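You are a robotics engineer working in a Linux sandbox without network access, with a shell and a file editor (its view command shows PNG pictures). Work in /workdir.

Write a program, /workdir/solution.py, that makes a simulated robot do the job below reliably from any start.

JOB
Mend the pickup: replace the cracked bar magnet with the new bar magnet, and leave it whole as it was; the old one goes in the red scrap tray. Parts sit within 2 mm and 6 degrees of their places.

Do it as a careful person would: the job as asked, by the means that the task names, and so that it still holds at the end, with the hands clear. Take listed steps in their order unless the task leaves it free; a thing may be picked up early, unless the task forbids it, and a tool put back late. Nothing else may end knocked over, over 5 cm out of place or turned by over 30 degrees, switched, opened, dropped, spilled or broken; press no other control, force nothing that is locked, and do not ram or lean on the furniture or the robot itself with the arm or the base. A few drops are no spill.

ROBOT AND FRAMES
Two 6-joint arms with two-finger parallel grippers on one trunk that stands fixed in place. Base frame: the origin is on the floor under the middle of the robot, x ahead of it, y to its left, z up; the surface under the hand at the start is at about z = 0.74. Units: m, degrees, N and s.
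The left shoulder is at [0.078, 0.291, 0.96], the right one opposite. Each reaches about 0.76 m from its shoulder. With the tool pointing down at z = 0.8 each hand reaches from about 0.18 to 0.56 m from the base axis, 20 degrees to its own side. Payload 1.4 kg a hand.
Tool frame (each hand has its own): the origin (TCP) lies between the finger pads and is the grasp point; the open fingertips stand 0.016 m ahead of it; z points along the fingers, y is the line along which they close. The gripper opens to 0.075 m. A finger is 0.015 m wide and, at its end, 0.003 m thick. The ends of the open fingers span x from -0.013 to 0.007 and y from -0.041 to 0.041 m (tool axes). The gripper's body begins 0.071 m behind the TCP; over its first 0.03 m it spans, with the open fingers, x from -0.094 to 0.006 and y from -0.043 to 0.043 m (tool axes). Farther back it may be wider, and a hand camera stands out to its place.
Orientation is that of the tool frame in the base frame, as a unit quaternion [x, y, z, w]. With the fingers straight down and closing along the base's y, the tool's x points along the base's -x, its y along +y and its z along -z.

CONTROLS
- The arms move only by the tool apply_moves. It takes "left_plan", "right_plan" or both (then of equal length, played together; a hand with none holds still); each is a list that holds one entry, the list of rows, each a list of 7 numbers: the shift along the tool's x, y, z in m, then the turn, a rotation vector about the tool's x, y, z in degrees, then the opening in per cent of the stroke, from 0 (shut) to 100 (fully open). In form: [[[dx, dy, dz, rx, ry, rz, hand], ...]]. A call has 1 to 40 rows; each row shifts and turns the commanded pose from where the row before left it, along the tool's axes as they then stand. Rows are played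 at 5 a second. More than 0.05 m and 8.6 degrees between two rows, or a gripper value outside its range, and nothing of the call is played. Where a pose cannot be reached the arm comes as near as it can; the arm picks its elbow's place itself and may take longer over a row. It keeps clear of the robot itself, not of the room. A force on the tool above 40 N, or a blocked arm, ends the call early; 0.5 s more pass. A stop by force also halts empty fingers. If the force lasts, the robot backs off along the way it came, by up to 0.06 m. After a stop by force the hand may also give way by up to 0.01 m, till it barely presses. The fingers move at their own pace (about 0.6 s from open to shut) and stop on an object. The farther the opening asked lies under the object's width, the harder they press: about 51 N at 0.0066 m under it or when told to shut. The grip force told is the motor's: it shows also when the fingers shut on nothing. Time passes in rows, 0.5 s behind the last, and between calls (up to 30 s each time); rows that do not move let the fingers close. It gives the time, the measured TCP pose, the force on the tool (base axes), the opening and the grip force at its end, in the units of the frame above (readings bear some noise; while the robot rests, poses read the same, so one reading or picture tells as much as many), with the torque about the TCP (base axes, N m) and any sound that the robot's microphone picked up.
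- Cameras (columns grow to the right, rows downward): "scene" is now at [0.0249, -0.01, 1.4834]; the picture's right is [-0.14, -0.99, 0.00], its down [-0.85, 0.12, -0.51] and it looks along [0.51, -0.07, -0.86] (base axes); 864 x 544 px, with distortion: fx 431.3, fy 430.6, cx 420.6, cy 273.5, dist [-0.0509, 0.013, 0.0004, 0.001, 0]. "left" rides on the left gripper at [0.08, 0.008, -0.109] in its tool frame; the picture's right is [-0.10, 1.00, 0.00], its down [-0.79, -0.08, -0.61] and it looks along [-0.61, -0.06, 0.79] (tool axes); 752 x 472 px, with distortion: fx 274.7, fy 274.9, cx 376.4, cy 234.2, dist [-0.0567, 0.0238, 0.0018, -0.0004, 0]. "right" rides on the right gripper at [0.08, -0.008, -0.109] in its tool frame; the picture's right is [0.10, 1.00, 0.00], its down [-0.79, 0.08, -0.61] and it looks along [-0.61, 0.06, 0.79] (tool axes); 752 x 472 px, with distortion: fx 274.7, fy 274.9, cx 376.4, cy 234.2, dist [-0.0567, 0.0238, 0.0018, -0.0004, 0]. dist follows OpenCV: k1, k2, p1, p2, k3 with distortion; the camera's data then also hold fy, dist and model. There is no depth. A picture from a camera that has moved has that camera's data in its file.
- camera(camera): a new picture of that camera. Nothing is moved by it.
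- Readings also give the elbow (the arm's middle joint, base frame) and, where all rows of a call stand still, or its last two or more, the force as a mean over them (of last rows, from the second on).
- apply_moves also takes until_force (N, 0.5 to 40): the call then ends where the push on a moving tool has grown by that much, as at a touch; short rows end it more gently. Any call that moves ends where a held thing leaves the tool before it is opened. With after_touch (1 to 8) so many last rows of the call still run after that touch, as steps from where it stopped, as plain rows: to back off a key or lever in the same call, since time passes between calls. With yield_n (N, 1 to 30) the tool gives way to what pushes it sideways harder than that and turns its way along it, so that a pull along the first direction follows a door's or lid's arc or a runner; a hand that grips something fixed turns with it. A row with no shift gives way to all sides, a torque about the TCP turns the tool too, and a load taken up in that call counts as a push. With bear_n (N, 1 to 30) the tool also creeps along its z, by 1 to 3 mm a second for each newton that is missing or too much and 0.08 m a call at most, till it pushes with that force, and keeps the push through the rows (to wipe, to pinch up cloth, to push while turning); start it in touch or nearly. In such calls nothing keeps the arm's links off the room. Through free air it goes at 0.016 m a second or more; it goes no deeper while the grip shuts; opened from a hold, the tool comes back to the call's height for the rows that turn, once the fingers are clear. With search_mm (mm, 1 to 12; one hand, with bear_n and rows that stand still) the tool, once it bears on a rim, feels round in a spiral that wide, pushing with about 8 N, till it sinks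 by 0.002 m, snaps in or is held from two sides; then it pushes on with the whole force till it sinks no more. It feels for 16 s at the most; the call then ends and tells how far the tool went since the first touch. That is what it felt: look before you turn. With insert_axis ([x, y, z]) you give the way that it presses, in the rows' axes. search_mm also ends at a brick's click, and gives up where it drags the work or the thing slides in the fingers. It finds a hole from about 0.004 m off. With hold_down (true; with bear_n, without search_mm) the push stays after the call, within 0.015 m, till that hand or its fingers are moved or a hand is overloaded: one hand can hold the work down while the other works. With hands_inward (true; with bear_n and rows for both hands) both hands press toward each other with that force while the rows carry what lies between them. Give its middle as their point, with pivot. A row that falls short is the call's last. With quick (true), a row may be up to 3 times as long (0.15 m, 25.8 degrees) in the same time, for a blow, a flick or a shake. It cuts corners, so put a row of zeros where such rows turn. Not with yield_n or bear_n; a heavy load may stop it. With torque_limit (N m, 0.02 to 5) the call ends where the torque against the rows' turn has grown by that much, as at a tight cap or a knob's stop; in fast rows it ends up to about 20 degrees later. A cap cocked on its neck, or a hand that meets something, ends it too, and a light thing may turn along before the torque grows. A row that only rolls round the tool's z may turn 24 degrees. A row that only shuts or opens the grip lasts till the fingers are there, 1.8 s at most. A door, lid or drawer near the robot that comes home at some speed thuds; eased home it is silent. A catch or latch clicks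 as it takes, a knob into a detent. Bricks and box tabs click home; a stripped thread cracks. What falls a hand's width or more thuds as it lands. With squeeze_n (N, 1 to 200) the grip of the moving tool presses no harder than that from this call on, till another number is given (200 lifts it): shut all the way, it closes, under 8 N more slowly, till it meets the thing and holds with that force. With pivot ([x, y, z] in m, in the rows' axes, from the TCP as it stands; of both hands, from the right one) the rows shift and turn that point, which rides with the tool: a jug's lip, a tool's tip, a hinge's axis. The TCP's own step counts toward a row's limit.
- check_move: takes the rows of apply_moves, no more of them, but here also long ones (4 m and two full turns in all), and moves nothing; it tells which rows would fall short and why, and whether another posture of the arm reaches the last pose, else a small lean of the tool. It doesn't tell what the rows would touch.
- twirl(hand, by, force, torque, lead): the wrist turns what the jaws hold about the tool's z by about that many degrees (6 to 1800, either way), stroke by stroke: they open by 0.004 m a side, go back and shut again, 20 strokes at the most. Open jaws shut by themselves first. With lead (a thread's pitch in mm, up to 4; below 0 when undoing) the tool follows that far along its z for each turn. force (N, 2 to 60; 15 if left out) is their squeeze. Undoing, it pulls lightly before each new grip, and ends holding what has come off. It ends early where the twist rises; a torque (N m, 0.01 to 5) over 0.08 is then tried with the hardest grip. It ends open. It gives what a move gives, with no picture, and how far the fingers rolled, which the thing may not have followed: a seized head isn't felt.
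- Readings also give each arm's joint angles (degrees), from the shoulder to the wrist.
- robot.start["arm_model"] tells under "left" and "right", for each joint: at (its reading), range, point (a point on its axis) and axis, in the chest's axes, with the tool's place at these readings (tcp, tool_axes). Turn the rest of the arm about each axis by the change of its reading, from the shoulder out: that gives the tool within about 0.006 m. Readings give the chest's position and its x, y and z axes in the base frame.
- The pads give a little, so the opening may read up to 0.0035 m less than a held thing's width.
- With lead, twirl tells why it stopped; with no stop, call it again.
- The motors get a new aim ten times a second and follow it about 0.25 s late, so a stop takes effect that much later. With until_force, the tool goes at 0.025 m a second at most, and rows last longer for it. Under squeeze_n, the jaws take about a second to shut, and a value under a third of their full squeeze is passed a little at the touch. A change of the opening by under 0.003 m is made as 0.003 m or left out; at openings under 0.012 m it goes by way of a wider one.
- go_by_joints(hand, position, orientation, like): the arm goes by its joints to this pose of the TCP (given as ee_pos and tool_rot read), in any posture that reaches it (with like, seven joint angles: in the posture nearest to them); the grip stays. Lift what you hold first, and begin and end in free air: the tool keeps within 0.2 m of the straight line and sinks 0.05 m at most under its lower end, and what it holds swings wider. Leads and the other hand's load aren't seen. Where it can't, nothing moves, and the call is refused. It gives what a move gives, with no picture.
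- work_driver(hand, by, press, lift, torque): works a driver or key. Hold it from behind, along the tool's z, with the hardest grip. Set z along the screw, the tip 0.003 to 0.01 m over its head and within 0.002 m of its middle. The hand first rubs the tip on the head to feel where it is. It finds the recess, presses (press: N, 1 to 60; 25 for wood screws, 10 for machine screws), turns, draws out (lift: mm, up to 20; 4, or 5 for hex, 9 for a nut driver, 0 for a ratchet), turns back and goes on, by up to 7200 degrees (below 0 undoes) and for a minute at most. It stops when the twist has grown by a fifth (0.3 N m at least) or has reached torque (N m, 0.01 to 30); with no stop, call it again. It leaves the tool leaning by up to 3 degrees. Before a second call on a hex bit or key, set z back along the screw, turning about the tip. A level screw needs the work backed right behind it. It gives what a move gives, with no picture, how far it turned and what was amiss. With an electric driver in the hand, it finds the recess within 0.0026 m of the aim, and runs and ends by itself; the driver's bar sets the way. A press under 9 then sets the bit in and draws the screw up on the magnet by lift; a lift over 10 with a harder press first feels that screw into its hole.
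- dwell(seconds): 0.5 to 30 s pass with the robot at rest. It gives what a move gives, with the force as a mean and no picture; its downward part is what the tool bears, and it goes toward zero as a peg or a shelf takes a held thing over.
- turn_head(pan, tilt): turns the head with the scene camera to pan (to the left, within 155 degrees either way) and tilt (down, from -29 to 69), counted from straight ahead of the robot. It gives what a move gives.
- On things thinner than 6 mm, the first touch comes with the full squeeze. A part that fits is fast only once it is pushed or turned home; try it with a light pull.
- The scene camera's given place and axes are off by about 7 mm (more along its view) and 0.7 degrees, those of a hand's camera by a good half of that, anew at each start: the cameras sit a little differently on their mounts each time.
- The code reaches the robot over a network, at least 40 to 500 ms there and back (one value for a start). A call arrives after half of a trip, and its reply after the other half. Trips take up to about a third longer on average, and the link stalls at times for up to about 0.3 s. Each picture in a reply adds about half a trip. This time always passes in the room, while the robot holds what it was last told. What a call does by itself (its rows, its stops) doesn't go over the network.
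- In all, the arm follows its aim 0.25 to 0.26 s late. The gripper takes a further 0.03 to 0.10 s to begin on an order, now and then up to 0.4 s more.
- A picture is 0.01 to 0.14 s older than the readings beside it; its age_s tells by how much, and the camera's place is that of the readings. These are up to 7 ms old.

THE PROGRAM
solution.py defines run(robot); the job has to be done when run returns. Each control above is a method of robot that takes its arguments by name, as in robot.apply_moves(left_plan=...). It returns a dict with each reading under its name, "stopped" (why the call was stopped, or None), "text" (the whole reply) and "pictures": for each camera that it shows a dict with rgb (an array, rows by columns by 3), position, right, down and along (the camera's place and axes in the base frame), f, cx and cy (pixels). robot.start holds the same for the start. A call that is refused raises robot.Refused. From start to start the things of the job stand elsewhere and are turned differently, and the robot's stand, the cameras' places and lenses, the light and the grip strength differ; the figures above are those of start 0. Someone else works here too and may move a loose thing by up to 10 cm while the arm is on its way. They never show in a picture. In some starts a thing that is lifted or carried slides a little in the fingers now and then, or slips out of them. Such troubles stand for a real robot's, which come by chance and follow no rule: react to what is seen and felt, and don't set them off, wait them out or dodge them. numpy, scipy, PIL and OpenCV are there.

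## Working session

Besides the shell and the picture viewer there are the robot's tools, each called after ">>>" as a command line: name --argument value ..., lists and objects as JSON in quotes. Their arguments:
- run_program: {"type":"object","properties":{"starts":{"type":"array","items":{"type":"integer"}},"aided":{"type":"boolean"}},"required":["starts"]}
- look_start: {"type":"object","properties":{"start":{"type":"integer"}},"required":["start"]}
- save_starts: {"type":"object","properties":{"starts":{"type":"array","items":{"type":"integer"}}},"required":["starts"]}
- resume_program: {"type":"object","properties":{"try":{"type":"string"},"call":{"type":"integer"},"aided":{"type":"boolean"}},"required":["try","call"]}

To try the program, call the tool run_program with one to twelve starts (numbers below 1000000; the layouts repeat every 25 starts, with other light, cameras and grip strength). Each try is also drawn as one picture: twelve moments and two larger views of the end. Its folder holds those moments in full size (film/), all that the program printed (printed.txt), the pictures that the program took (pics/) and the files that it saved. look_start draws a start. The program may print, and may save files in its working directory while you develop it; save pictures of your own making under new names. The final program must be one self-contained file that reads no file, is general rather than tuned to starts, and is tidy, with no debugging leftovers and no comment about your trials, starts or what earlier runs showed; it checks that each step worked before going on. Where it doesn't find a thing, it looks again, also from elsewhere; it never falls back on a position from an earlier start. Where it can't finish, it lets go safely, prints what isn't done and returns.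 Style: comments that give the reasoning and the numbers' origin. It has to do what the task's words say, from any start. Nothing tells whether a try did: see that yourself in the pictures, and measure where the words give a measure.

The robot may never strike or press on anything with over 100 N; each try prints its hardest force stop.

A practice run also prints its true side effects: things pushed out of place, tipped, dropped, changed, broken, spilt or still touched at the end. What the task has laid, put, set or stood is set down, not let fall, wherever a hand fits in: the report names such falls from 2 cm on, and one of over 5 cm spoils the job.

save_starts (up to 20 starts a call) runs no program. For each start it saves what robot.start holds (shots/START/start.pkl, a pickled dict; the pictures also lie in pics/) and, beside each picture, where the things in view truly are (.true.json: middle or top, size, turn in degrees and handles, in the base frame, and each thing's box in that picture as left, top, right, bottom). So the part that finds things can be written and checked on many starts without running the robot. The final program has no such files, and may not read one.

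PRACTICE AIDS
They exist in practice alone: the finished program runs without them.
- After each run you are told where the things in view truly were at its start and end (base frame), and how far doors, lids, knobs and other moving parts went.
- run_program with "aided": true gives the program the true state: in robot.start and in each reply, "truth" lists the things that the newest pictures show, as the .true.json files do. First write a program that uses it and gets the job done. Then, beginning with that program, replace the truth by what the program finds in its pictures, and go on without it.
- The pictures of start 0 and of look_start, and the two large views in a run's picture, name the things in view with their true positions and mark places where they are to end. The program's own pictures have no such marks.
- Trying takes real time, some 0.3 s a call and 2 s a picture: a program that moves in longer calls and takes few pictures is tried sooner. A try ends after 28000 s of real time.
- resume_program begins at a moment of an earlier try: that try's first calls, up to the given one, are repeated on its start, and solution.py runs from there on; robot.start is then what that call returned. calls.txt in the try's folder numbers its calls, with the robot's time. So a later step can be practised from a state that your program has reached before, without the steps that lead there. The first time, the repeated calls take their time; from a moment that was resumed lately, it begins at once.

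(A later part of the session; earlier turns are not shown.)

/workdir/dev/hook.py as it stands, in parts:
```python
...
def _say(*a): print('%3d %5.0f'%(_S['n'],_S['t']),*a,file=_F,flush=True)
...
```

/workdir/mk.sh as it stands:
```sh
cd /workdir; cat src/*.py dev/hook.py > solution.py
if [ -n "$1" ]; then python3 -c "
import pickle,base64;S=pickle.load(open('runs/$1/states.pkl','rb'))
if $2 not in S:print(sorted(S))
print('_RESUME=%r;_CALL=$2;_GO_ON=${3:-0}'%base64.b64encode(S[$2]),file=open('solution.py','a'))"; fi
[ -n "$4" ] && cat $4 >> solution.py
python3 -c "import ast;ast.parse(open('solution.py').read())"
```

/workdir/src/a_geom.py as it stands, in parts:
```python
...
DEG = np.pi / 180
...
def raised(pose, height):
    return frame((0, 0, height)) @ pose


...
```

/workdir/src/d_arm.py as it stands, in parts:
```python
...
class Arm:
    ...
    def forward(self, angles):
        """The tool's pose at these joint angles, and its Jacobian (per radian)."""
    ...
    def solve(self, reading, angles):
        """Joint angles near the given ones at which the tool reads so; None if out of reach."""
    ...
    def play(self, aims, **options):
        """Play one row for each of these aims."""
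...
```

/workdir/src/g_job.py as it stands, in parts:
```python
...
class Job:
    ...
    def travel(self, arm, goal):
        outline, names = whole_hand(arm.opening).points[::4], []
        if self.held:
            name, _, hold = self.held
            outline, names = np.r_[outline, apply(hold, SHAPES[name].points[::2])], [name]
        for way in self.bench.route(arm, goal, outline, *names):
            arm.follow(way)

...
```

>>> resume_program --try "021_start2" --call 139

```text
start 2: the program ran to its end; ended at 352 s after 86 calls; force stops 0; side effects: soap magnet is still touched; picture: runs/026_start2/film.png
truly, at the start (base frame, m): new bar magnet middle [0.452, 0.205, 0.743], turned -75.0 degrees; wound bobbin middle [0.545, 0.13, 0.782], turned -90.0 degrees; pickup cover middle [0.545, 0.13, 0.779], turned -90.0 degrees; red scrap tray top [0.555, -0.16, 0.744], turned -90.0 degrees; magnet rest middle [0.475, -0.04, 0.744], turned -90.0 degrees; red scrap tray middle [0.555, -0.16, 0.752], turned -90.0 degrees
truly, at the end (base frame, m): new bar magnet middle [0.539, 0.131, 0.815], turned -89.0 degrees; wound bobbin middle [0.415, 0.312, 0.746], turned -89.0 degrees; pickup cover middle [0.496, 0.291, 0.751], turned -90.0 degrees; cracked bar magnet middle [0.558, -0.161, 0.747], turned 0.0 degrees; red scrap tray top [0.555, -0.16, 0.744], turned -90.0 degrees; magnet rest middle [0.475, -0.04, 0.744], turned -90.0 degrees; pickup leaflet middle [0.72, 0.269, 0.873], turned -83.0 degrees; red scrap tray middle [0.555, -0.16, 0.752], turned -90.0 degrees
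```

```bash
cd /workdir && grep -v "see P0" runs/026_start2/log.txt | cut -c10-220
```

```text
   travel left err -10.7  10.3  -6.9   2.3   3.7   4.4
 rad
 1  0.2  0.2  0.4  0.6  0.8  0.9  1.1  1.4  1.4  1.6  2.0  2.2  2.2  2.2  2.2  2.3  2.3  2.3  2.3  2.5  2.5  2.5  2.4  2.2  2.2  1.9  1.6  1.6
 2 -0.5 -0.5 -1.0 -1.3 -1.6 -1.9 -2.4 -2.9 -2.9 -3.5 -3.9 -4.4 -4.4 -4.5 -4.5 -4.7 -4.7 -4.7 -4.7 -3.5 -2.8 -1.8 -1.8 -1.4 -1.4 -0.7 -0.1 -0.1
 3  0.3  0.3  0.6  0.8  0.9  1.0  1.2  1.5  1.5  1.8  1.9  2.2  2.2  2.2  2.2  2.3  2.3  2.3  2.3  1.7  1.6  1.2  1.2  1.0  1.0  0.6  0.3  0.3
 6  0.4  0.5  0.7  1.1  1.6  2.1  2.7  3.1  3.2  4.0  4.4  5.1  5.3  5.3  5.4  5.7  5.7  5.7  5.7  2.8 -0.5 -2.2 -2.3 -2.9 -2.9 -3.7 -4.6 -4.6
 7  0.1  0.1  0.4  0.4  0.4  0.5  0.6  0.9  0.9  1.4  0.3  0.4  0.8  0.8  0.8  0.8  0.7  0.7  0.6 -5.9 -9.9 -13.2 -13.2 -12.8 -12.9 -13.8 -13.3 -13.4
 8 -0.0 -0.0 -0.0 -0.0 -0.0 -0.0 -0.0 -0.0 -0.0 -0.0 -0.0 -0.0 -0.0 -0.0 -0.1 -0.1 -0.1 -0.1  0.0  0.7  1.3  1.9  1.9  1.9  1.9  1.9  1.9  1.9
 rot
 1 -0.1 -0.2 -0.2 -0.2 -0.3 -0.3 -0.2 -0.2 -0.2 -0.2  0.2  0.2  0.2  0.6  0.6  0.6  0.6  0.8  0.9  0.9  0.9  0.8  0.8  0.8  0.8  0.0  0.0  0.0
 2  0.2  0.2  0.1  0.1 -1.5 -1.5 -2.5 -2.4 -2.5 -2.5 -3.3 -3.3 -3.3 -4.2 -4.2 -4.2 -4.3 -4.6 -2.3 -2.3 -2.3 -2.0 -1.9 -1.9 -1.9  0.0  0.0  0.1
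 3  0.1  0.1  0.1  0.1  1.0  0.9  1.7  1.7  1.7  1.7  2.4  2.4  2.4  3.2  3.2  3.2  3.2  3.3  2.2  2.3  2.3  1.7  1.6  1.6  1.6  0.3  0.3  0.3
 6 -0.5 -0.4 -0.3 -0.4  3.2  3.4  4.2  4.4  4.6  4.6  4.4  4.5  4.5  3.8  3.9  3.9  3.9  4.6 -1.3 -1.3 -1.3  0.6  0.1  0.1  0.1 -1.2 -1.3 -1.5
 7  0.4  0.5  0.6  0.6  9.1  9.2 12.3 12.5 12.5 12.5 12.5 12.5 12.5 13.2 13.1 13.1 13.1 13.4  2.2  2.1  2.1  2.1  1.1  1.2  1.2 -0.5 -0.5 -0.6
 8  0.1  0.1  0.1  0.0 -0.9 -0.9 -0.9 -1.1 -1.1 -1.1 -0.8 -0.8 -0.8 -0.5 -0.5 -0.5 -0.5 -0.6  0.8  0.8  0.8  0.3  0.4  0.4  0.4  0.3  0.3  0.3
 z
 1 -0.2 -0.2 -0.4 -0.3 -0.4 -0.4 -0.4 -0.5 -0.5 -0.6 -0.6 -0.6 -0.6 -0.7 -0.6 -0.5 -0.5 -0.6 -0.5 -0.5 -0.5 -0.5 -0.5 -0.5 -0.5 -0.4 -0.4 -0.4
 2  0.3  0.3  0.4  0.4  0.2  0.1  0.1 -0.2 -0.5 -1.5 -1.6 -1.6 -1.6 -1.7 -1.9 -1.7 -1.6 -1.6 -1.6 -1.6 -1.5 -1.5 -1.2 -1.0 -0.9 -0.9 -0.1 -0.1
 3 -0.2 -0.2 -0.3 -0.2 -0.1  0.0  0.1  0.3  0.5  1.0  1.1  1.2  1.2  1.5  1.6  1.6  1.5  1.6  1.5  1.5  1.3  1.3  1.0  0.8  0.6  0.6  0.1  0.0
 6 -0.2 -0.2 -0.1 -0.4  0.3  0.4  0.3  0.3  0.9  3.8  3.9  3.1  3.2  2.5  3.0  1.9  1.8  1.8  2.2  2.1  2.3  2.2  2.2  2.2  2.7  2.6  1.0  1.2
 7  0.1  0.4  1.0  0.7  1.9  2.6  2.9  4.5  6.0 11.7 12.1 12.2 12.3 13.4 13.6 11.9 11.4 11.6 11.6 11.6 11.0 10.9  9.2  8.4  7.9  7.5  3.6  3.5
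 8 -0.0 -0.2 -0.2 -0.2 -0.4 -0.4 -0.4 -0.4 -0.5 -1.1 -1.1 -1.0 -1.0 -0.9 -1.0 -0.6 -0.6 -0.6 -0.6 -0.6 -0.8 -0.8 -0.6 -0.8 -0.9 -0.7 -0.4 -0.5
 END cpu 3
```

```bash
cd /workdir && cat > dev/t2.py <<'E'

def _t(J,seat):
    name,grasp,hold=J.held;arm=grasp.arm;bench=J.bench
    J.travel(arm,raised(seat,.05)@inv(hold));V=lambda x:' '.join('%5.2f'%v for v in x)
    raw=lambda:np.array(arm.reply['left_joint angles'])[arm.used]
    R=arm.forward(arm.aim)[0][:3,:3];rad=np.cross(arm.forward(arm.aim)[1][3:,1],(0,0,1));tan=arm.forward(arm.aim)[1][3:,1]
    for nm,d,n,kick in (('rot',np.r_[0,0,0,tan*.12*DEG],10,0),('rot',np.r_[0,0,0,tan*.12*DEG],10,2),('rad',np.r_[rad*.0004,0,0,0],10,2)):
        q=arm.angles;r=raw();o=[];p=[];P=arm.reading
        for sg in [1]*n+[-1]*n:
            Jc=arm.forward(arm.aim)[1];a=arm.aim+np.linalg.solve(Jc,sg*d)/DEG
            arm.play([a+(0,0,0,0,0,kick),a])
            tau=Jc.T@np.r_[arm.reply['left_wrist_force'],arm.reply['left_moment']]
            p.append([*raw()-r,*tau])
        p=np.array(p);_say(nm,kick,V(np.linalg.solve(Jc,d)/DEG))
        for j in (1,2,3,7,8,9):_say(j,' '.join(('%5.1f' if j<6 else '%5.2f')%v for v in p[:,j]))
Job.insert=_t
E
sh mk.sh 021_start2 139 0 dev/t2.py
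```

```text
(no output)
```

>>> resume_program --try "021_start2" --call 139

```text
start 2: the program ran to its end; ended at 344 s after 62 calls; force stops 0; side effects: soap magnet is still touched; picture: runs/027_start2/film.png
truly, at the start (base frame, m): new bar magnet middle [0.452, 0.205, 0.743], turned -75.0 degrees; wound bobbin middle [0.545, 0.13, 0.782], turned -90.0 degrees; pickup cover middle [0.545, 0.13, 0.779], turned -90.0 degrees; red scrap tray top [0.555, -0.16, 0.744], turned -90.0 degrees; magnet rest middle [0.475, -0.04, 0.744], turned -90.0 degrees; red scrap tray middle [0.555, -0.16, 0.752], turned -90.0 degrees
truly, at the end (base frame, m): new bar magnet middle [0.54, 0.131, 0.811], turned -89.0 degrees; wound bobbin middle [0.415, 0.312, 0.746], turned -89.0 degrees; pickup cover middle [0.496, 0.291, 0.751], turned -90.0 degrees; cracked bar magnet middle [0.558, -0.161, 0.747], turned 0.0 degrees; red scrap tray top [0.555, -0.16, 0.744], turned -90.0 degrees; magnet rest middle [0.475, -0.04, 0.744], turned -90.0 degrees; pickup leaflet middle [0.72, 0.269, 0.873], turned -83.0 degrees; red scrap tray middle [0.555, -0.16, 0.752], turned -90.0 degrees
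```

```bash
cd /workdir && grep -v "see P0" runs/027_start2/log.txt | cut -c10-220
```

```text
   travel left err -10.7  10.3  -6.9   2.3   3.7   4.4
 rot 0  0.00  0.21 -0.41  0.32 -0.00  0.00
 1   0.0   0.9   0.9   1.6   1.6   1.6   1.6   2.1   2.2   2.2   2.2   2.2   2.2   2.4   2.4   2.6   2.6   2.5   2.6   2.5
 2   0.0  -2.0  -2.0  -3.2  -3.2  -3.2  -3.3  -4.5  -4.5  -4.5  -4.6  -4.6  -4.6  -4.2  -4.2  -3.1  -3.1  -2.9  -2.8  -2.7
 3   0.0   1.4   1.4   2.3   2.3   2.4   2.4   3.3   3.3   3.3   3.3   3.3   3.3   3.0   3.0   2.7   2.7   2.6   2.2   2.1
 7  0.79 -0.57 -0.21  1.03  0.65  0.62  1.19  0.44  0.58  0.96  1.14  0.51  0.83 -0.13 -0.40  0.20 -0.54  0.73 -0.60  0.31
 8  0.96 -0.66 -0.29  1.42  1.04  1.03  1.45  0.98  1.12  1.30  1.37  1.06  1.08 -0.41 -0.50 -0.59 -0.85  0.74 -0.99 -0.05
 9  0.70 -0.47 -0.23  1.15  0.91  0.94  1.10  0.99  1.08  1.06  1.03  1.05  0.84 -0.45 -0.36 -0.90 -0.73  0.47 -0.85 -0.26
 rot 2  0.00  0.21 -0.41  0.32 -0.00 -0.00
 1   0.1   0.1   0.0  -0.1  -0.2  -0.2  -0.1  -0.1   0.0   0.0   0.2   0.2   0.5   0.5   0.4   0.3   0.1   0.0   0.0  -0.2
 2   0.0   0.0   0.0  -0.2  -0.9  -1.1  -1.5  -1.7  -2.0  -2.2  -2.7  -2.2  -1.2  -0.7  -0.5   0.3   0.4   0.4   0.8   1.3
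 3  -0.1  -0.1  -0.1   0.2   0.6   0.8   1.0   1.4   1.7   1.7   2.1   1.8   1.2   0.7   0.6   0.0  -0.3  -0.3  -0.7  -1.0
 7  0.13 -0.39 -0.33  0.66  0.77  0.60 -0.55  0.62  0.21 -0.13 -1.23  0.46 -0.35 -0.52 -0.29 -0.53  1.00  0.21  0.54  0.52
 8 -0.03 -0.69 -0.88  0.82  0.96  1.05 -0.55  0.43  0.64 -0.27 -1.46  0.31 -0.40 -1.38 -1.08 -0.67  1.26 -0.03  0.37  0.55
 9 -0.13 -0.61 -0.90  0.62  0.71  0.98 -0.34  0.15  0.71 -0.26 -1.07  0.11 -0.30 -1.46 -1.23 -0.50  0.96 -0.18  0.11  0.36
 rad 2 -0.00  0.16 -0.31  0.15  0.00  0.00
 1  -0.1  -0.1  -0.1  -0.2  -0.3  -0.2  -0.2  -0.4  -0.3  -0.5  -0.5  -0.3  -0.3  -0.4  -0.3  -0.4  -0.3  -0.5  -0.5  -0.6
 2   0.1  -0.2  -0.3  -0.4  -1.1  -1.4  -0.6  -1.0  -1.8  -1.9  -2.1  -1.3  -0.9  -0.3   0.0   0.0   0.2   1.1   0.8   0.9
 3  -0.1   0.1   0.0   0.2   0.5   0.6   0.2   0.5   0.8   0.9   1.0   0.7   0.7   0.2  -0.1   0.0  -0.1  -0.6  -0.6  -0.6
 7 -0.22  1.32  0.60 -0.11  0.39 -0.50 -0.88  0.43  0.47 -0.17  0.62  0.77  0.58  0.87 -0.29  0.08 -0.22  0.76  1.25  0.35
 8 -0.78  1.82  0.32 -0.29  0.44 -0.75 -1.05  0.37  0.84 -0.47  0.49  0.98  0.58  0.87 -0.87 -0.78 -1.02  1.14  1.19  0.01
 9 -0.84  1.43  0.02 -0.31  0.30 -0.63 -0.75  0.19  0.77 -0.48  0.24  0.76  0.37  0.55 -0.92 -1.05 -1.16  0.95  0.69 -0.20
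 END cpu 4
```

```bash
cd /workdir; ls; wc -l src/*.py; cat mk.sh; cat dev/hook.py; cat src/a_geom.py src/b_shapes.py
```

```text
dev
mk.sh
pics
runs
shots
solution.py
src
start0
tab.py
  118 src/a_geom.py
   52 src/b_shapes.py
  161 src/c_pic.py
  201 src/d_arm.py
   85 src/e_survey.py
  155 src/f_bench.py
  293 src/g_job.py
 1065 total
cd /workdir; cat src/*.py dev/hook.py > solution.py
if [ -n "$1" ]; then python3 -c "
import pickle,base64;S=pickle.load(open('runs/$1/states.pkl','rb'))
if $2 not in S:print(sorted(S))
print('_RESUME=%r;_CALL=$2;_GO_ON=${3:-0}'%base64.b64encode(S[$2]),file=open('solution.py','a'))"; fi
[ -n "$4" ] && cat $4 >> solution.py
python3 -c "import ast;ast.parse(open('solution.py').read())"


# ======== development hook
import pickle as _pk, traceback as _tb, time as _time
_F=open('log.txt','w');_FITS=[];_S=dict(n=0,t=0,pic=None)
def _v(x): return ' '.join('%5.1f'%v for v in x)
def _md(M): return _v(twist(M)/spread(1,1,1,1,1,1))
def _say(*a): print('%3d %5.0f'%(_S['n'],_S['t']),*a,file=_F,flush=True)
def _nm(sh):
    for n,s in [*SHAPES.items(),*((f'P{k}',p) for k,p in enumerate(PICKUP))]:
        if s is sh: return n.split()[-1]
    return 'fingers'
class _Robot:
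    def __init__(s,r): s.r=r;s.start=r.start;s.Refused=r.Refused
    def __getattr__(s,k):
        f=getattr(s.r,k)
        def g(**kw):
            o=f(**kw);_S['n']+=1;_S['t']=o.get('t',_S['t'])
            if k=='camera':_S['pic']='%03d_%s'%(_S['n'],kw['camera'])
            for l in o['text'].split('\n'):
                if l.startswith('heard') or 'leant' in l:_say('   ',l)
            if o.get('stopped'):_say('    STOP',o['stopped'])
            return o
        return g
_loc=Picture.locate
def _locate(s,shape,expected,doubt,*a):
    r=_loc(s,shape,expected,doubt,*a)
    if s.size[0]<800 and _S.get('quiet')!=1:
        _say('      see %-7s %.2f'%(_nm(shape),r[1]),_md(inv(expected)@r[0]))
    _FITS.append((_S['pic'],_nm(shape),expected,r[0],r[1],s.pose,[(x.pieces,p,m) for x,p,m in s.in_front],shape.pieces if _nm(shape)=='fingers' else None))
    return r
Picture.locate=_locate
def _wrap(cls,k,show):
    f=getattr(cls,k)
    def g(s,*a,**kw):
        t=show(s,*a,**kw)
        if t:_say(t)
        return f(s,*a,**kw)
    setattr(cls,k,g)
def _after(cls,k,show):
    f=getattr(cls,k)
    def g(s,*a,**kw):
        r=f(s,*a,**kw);_say(show(s,r,*a,**kw));return r
    setattr(cls,k,g)
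def _mv(k):
    f=getattr(Arm,k)
    def g(s,goal,*a,**kw):
        p=s.pose;n=_S.get('mv',0);f(s,goal,*a,**kw);q=s.pose
        if _S.get('mv',0)!=n:return
        _S['mv']=n+1
        _say('    %-5s'%k,_v(1000*(goal-p)[:3,3]),'|',_v(twist(goal@inv(p))[3:]/DEG),' left',_v(1000*(goal-q)[:3,3]),'|',_v(twist(goal@inv(q))[3:]/DEG),' F',_v(s.reply[s.hand+'_wrist_force']))
    setattr(Arm,k,g)
_mv('move');_mv('nudge')
_sh=Job.see_held
def _see_held(J,arm,*a):
    h=J.held[2];_S['quiet']=1
    try:r=_sh(J,arm,*a)
    finally:_S['quiet']=0
    if np.abs(J.held[2]-h).max()>1e-6:_say('      SLID',_md(inv(h)@J.held[2]),'%.2f'%_FITS[-1][4])
    return r
Job.see_held=_see_held
_wrap(Job,'pick',lambda s,n,g:f'PICK {n} {g.arm.hand} lean {g.lean/DEG:.0f} ends {g.by_ends} at {_md(s.bench.place[n])}')
_wrap(Job,'lay_down',lambda s,g:f'LAY {_md(g)}')
_wrap(Job,'insert',lambda s,g:'INSERT')
_wrap(Job,'travel',lambda s,a,g:f'  travel {a.hand} err {_md(a.error)}')
_after(Job,'heights',lambda s,r,n,p:f'  HEIGHTS {_v(1000*r)} off {_md(inv(s.bench.seat(n))@p)}')
_after(Job,'survey',lambda s,r:'SURVEY '+'; '.join('%s %.0f %.0f %.0f'%(n,*1000*p[:2,3],heading(p)/DEG) for n,p in s.bench.place.items()))
_after(Arm,'set_opening',lambda s,r,o,**k:'  grip %.1f -> %.1f'%(1000*o,1000*s.opening))
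_ti=Trouble.__init__
def _tinit(s,*a): _ti(s,*a);_say('TROUBLE',*a);print(_S['n'],*a)
Trouble.__init__=_tinit
def _enc(J,x):
    if isinstance(x,Grasp):return ('G',[k for k,v in enumerate(LAYERS) if v[0] is x.shape][0],J.bench.grasps[x.shape].index(x) if x in J.bench.grasps[x.shape] else None)
    if isinstance(x,tuple):return ('T',*[_enc(J,v) for v in x])
    return x
def _dec(J,x):
    if isinstance(x,tuple):return J.bench.grasps[LAYERS[x[1]][0]][x[2]] if x[0]=='G' else tuple(_dec(J,v) for v in x[1:])
    return x
_ST={}
def _saver(k):
    f=getattr(Job,k)
    def g(J,*a):
        _ST.setdefault(_S['n'],_pk.dumps(dict(fn=k,args=_enc(J,a),job={n:_enc(J,v) for n,v in J.__dict__.items() if n not in('robot','arms','bench')},arms=[{n:v for n,v in A.__dict__.items() if n not in('robot','reply')} for A in J.arms],bench={n:(v.astype(np.float16) if n=='room' else v) for n,v in J.bench.__dict__.items() if n not in('arms','grasps')})))
        return f(J,*a)
    setattr(Job,k,g)
for _k in('transfer','insert','lay_down','recover'):_saver(_k)
def _restore(robot):
    import base64,zlib
    D=_pk.loads(zlib.decompress(base64.b64decode(_RESUME)));J=Job.__new__(Job);J.robot=robot;J.arms=[]
    for d in D['arms']:
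        A=Arm.__new__(Arm);A.__dict__.update(d);A.robot=robot;A.reply=robot.start;J.arms.append(A)
    J.bench=Bench(J.arms);J.bench.__dict__.update(D['bench']);J.bench.room=J.bench.room.astype(np.float32)
    J.__dict__.update({n:_dec(J,v) for n,v in D['job'].items()});_S['n']=_CALL
    return J,D['fn'],_dec(J,D['args'])
def _resumed(robot):
    J,fn,a=_restore(robot)
    try:getattr(J,fn)(*a)
    except Trouble:
        if not _GO_ON:return
        J.recover()
    if _GO_ON:J.begin=lambda:0;J.work()
_RESUME=None
_run=run
def run(robot):
    try: (_resumed if _RESUME else _run)(_Robot(robot))
    except Exception as e:
        _F.write(_tb.format_exc());print('EXC',repr(e))
    finally:
        _say('END cpu %.0f'%_time.process_time());_pk.dump(_FITS,open('fits.pkl','wb'));_F.close()
        import zlib;_pk.dump({k:zlib.compress(v) for k,v in _ST.items()},open('states.pkl','wb'))
from itertools import islice

import cv2
import numpy as np
from numpy.linalg import inv, norm
from scipy.spatial import ConvexHull
from scipy.spatial.transform import Rotation

MM = 0.001
DEG = np.pi / 180
TABLE = 0.74  # height of the table top, from the task


class Trouble(Exception):
    """A step did not work out; the text says what was seen."""


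# ---------------------------------------------------------------- poses (4 x 4 matrices)

def frame(position=(0, 0, 0), turn=(0, 0, 0)):
    """The pose with this position (m) and rotation vector (rad)."""
    pose = np.eye(4)
    pose[:3, :3] = cv2.Rodrigues(np.array(turn, float))[0]
    pose[:3, 3] = position
    return pose


def twist(pose):
    """Position and rotation vector of a pose, as six numbers."""
    return np.r_[pose[:3, 3], Rotation.from_matrix(pose[:3, :3]).as_rotvec()]


def apply(pose, points):
    return points @ pose[:3, :3].T + pose[:3, 3]


def heading(pose):
    """The direction of a thing's long (x) axis, seen from above."""
    return np.arctan2(pose[1, 0], pose[0, 0])


def flat(x, y, yaw, z=TABLE):
    """The pose of a thing that lies level."""
    return frame((x, y, z), (0, 0, yaw))


def raised(pose, height):
    return frame((0, 0, height)) @ pose


def spread(x, y, z, roll, pitch, yaw):
    """How far a pose may be off along and about its own axes, from mm and degrees."""
    return np.r_[np.multiply((x, y, z), MM), np.multiply((roll, pitch, yaw), DEG)]


# ---------------------------------------------------------------- shapes (sizes in mm)

def ring(half_x, half_y, z, radius=0, at=(0, 0)):
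    """A level rectangle with rounded corners, anticlockwise."""
    arc = np.linspace(0, np.pi / 2, 1 if radius == 0 else 4 if radius < 8 else 7)
    points = np.array([(at[0] + i * (half_x - radius) + radius * np.cos(a + k * np.pi / 2),
                        at[1] + j * (half_y - radius) + radius * np.sin(a + k * np.pi / 2), z)
                       for k, (i, j) in enumerate([(1, 1), (-1, 1), (-1, -1), (1, -1)]) for a in arc])
    return points[norm(points - np.roll(points, 1, 0), axis=1) > 1e-6] * MM


def block(half_x, half_y, bottom, top, edges, radius=0, at=(0, 0)):
    """An upright piece of a shape; edges names those of its edges that show well."""
    return ring(half_x, half_y, bottom, radius, at), ring(half_x, half_y, top, radius, at), edges


def disc(radius, z, at):
    """A circle on a face: a hole or a screw head."""
    return block(radius, radius, z, z, "top", radius, at)


class Shape:
    """Convex pieces, each spanned between two rings, with points every 2 mm along their edges.

    Of a piece's edges the "top" ones show from all sides; "rim" (the same), "foot" and "side" ones show
    only on its outline, where one of the two faces that meet there is turned to the eye."""

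    def __init__(self, pieces):
        self.pieces, self.solids, samples = pieces, [], []
        for low, high, edges in pieces:
            after_low, after_high = np.roll(low, -1, 0), np.roll(high, -1, 0)
            wall = np.cross(after_low - low, high - low)
            up = np.tile([0, 0, 1.0], (len(low), 1))
            lines = {"top": zip(high, after_high, 0 * up, 0 * up), "rim": zip(high, after_high, wall, up),
                     "foot": zip(low, after_low, wall, -up), "side": zip(low, high, wall, np.roll(wall, 1, 0))}
            for a, b, face_a, face_b in (line for kind in lines if kind in edges for line in lines[kind]):
                count = max(1, int(norm(b - a) / (2 * MM)))
                samples += [(a + (b - a) * (k + 0.5) / count, (b - a) / norm(b - a), face_a, face_b)
                            for k in range(count)]
            if high[0, 2] > low[0, 2] and "hollow" not in edges:
                self.solids.append(np.unique(ConvexHull(np.r_[low, high]).equations.round(7), axis=0))
        self.points, self.along, self.face_a, self.face_b = np.reshape(samples, (-1, 4, 3)).transpose(1, 0, 2)
        self.corners = np.vstack([np.r_[low, high] for low, high, _ in pieces])
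        self.size = self.corners.max(0)  # half its length, half its width, and its height

    def hides(self, eye, points, grow):
        """Which points have a piece, grown by so much, between them and the eye."""
        hidden = np.zeros(len(points), bool)
        for planes in self.solids:
            a = planes[:, :3] @ eye + planes[:, 3] - grow
            b = points @ planes[:, :3].T + planes[:, 3] - grow
            cut = a / np.where(a == b, 1e-12, a - b)
            enter = np.where((a > 0) & (b <= 0), cut, 0).max(1)
            leave = np.where((a <= 0) & (b > 0), cut, 1).min(1)
            hidden |= (enter < leave) & ~((a > 0) & (b > 0)).any(1)
        return hidden

    def distance(self, points):
        """A lower bound, up to 0.05 m, on the distance of the nearest of these points; negative inside."""
        points = points[((points > self.corners.min(0) - 0.05) & (points < self.size + 0.05)).all(1)]
        return min((points @ p[:, :3].T + p[:, 3]).max(1).min(initial=0.05) for p in self.solids)


# All sizes were measured in hand-camera pictures. A thing's frame lies in the middle of its
# underside, with x along its length.
ENDS = (1, -1)
BOARD = [block(70, 34.8, 0, 14.8, "top foot side"), block(47, 20.8, 16, 27.4, "top foot"),
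         *(disc(3.9, 15.9, (59.2 * i, 24 * j)) for i in ENDS for j in ENDS)]
BASEPLATE = [block(40.7, 14.9, 28, 29.3, "top", 5.7),
             *(block(4.9, 11.9, 29.5, 36, "top foot side", at=(33.7 * i, 0)) for i in ENDS),  # spacers
             *(block(1.9, 1.9, 36, 43, "side", 1.9, (34.6 * i, 0)) for i in ENDS),  # pins
             *(block(4.9, 1.75, 29.5, 32.8, "top", at=(23.9 * i, 8.65 * j)) for i in ENDS for j in ENDS)]
MAGNET = Shape([block(28, 6, 0, 6, "rim foot side")])
POLES = [(9.86 * (k - 2.5), 0) for k in range(6)]
BOBBIN = Shape([block(40.2, 14.55, 0, 11.3, "top foot", 13.1), *(disc(2.6, 11.3, (34.55 * i, 0)) for i in ENDS),
                *(disc(2, 12.4, at) for at in POLES)])
COVER = Shape([block(43.6, 18, 0, 22, "top foot side", 6.3), *(disc(3.1, 22, at) for at in POLES)])
TRAY = Shape([(ring(63.8, 42.8, 0, 5.5), ring(65, 45, 22, 7.9), "rim foot side hollow"),
              block(62, 42.3, 23.5, 23.5, "top", 6),
              *(block(0.8, 42, 0, 22, "", at=(62.8 * i, 0)) for i in ENDS),  # its walls, to keep clear of
              *(block(62, 0.8, 0, 22, "", at=(0, 42 * i)) for i in ENDS)])
REST = Shape([block(25, 16, 0, 8, "top")])
# The leaflet is an A3 sheet that leans back on a prop; its frame lies 20 mm behind its front foot.
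LEAFLET = Shape([(ring(211, 96.5, 0, at=(0, 76.5)), ring(211, 1, 261, at=(0, 133)), "top foot side")])
# The window sill overhangs the table at the height of a wrist; it is given in the frame of the fixed pickup.
SILL = Shape([block(600, 92, 211, 236, "top foot side", at=(752, 200))])
# The wrist's motor stands out from the last joint's axis, on the side away from the shoulder.
MOTOR = Shape([block(40, 33, -200, -133, "top foot side", at=(-70, 0))])

# The parts from the bottom up, as the leaflet shows them, each with the height of its seat.
LAYERS = [(MAGNET, 29.5 * MM), (BOBBIN, 36 * MM), (COVER, 28 * MM)]
# The pickup with none to all of its parts in place.
PICKUP = [Shape(BOARD + BASEPLATE + [(low + (0, 0, seat), high + (0, 0, seat), edges)
                                     for part, seat in LAYERS[:count] for low, high, edges in part.pieces])
          for count in range(4)]


def fingers(opening):
    """Both fingers in the tool frame, from their sections (z, x from, x to, thickness)."""
    pieces = []
    for side in ENDS:
        root, bend, tip = (ring((x1 - x0) / 2, t / 2, z, at=((x0 + x1) / 2, side * (opening / MM + t + 0.6) / 2))
                           for z, x0, x1, t in [(-40, -44, 7.1, 18.8), (-12, -26.6, 7, 7.2), (16, -6.8, 6.4, 2.5)])
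        pieces += [(root, bend, "side"), (bend, tip, "side top")]
    return Shape(pieces)


def whole_hand(opening):
    """The fingers with their carriers, the gripper's body, the wrist and the camera, in the tool frame."""
    edges = "top foot side"
    return Shape([*fingers(opening).pieces, block(38, opening / MM / 2 + 38, -71, -52, edges, at=(-31, 0)),
                  block(50, 43, -101, -71, edges, at=(-44, 0)), block(45, 45, -280, -101, edges, 45, (-44, 0)),
                  block(18, 24, -128, -92, edges, at=(83, 0))])
```

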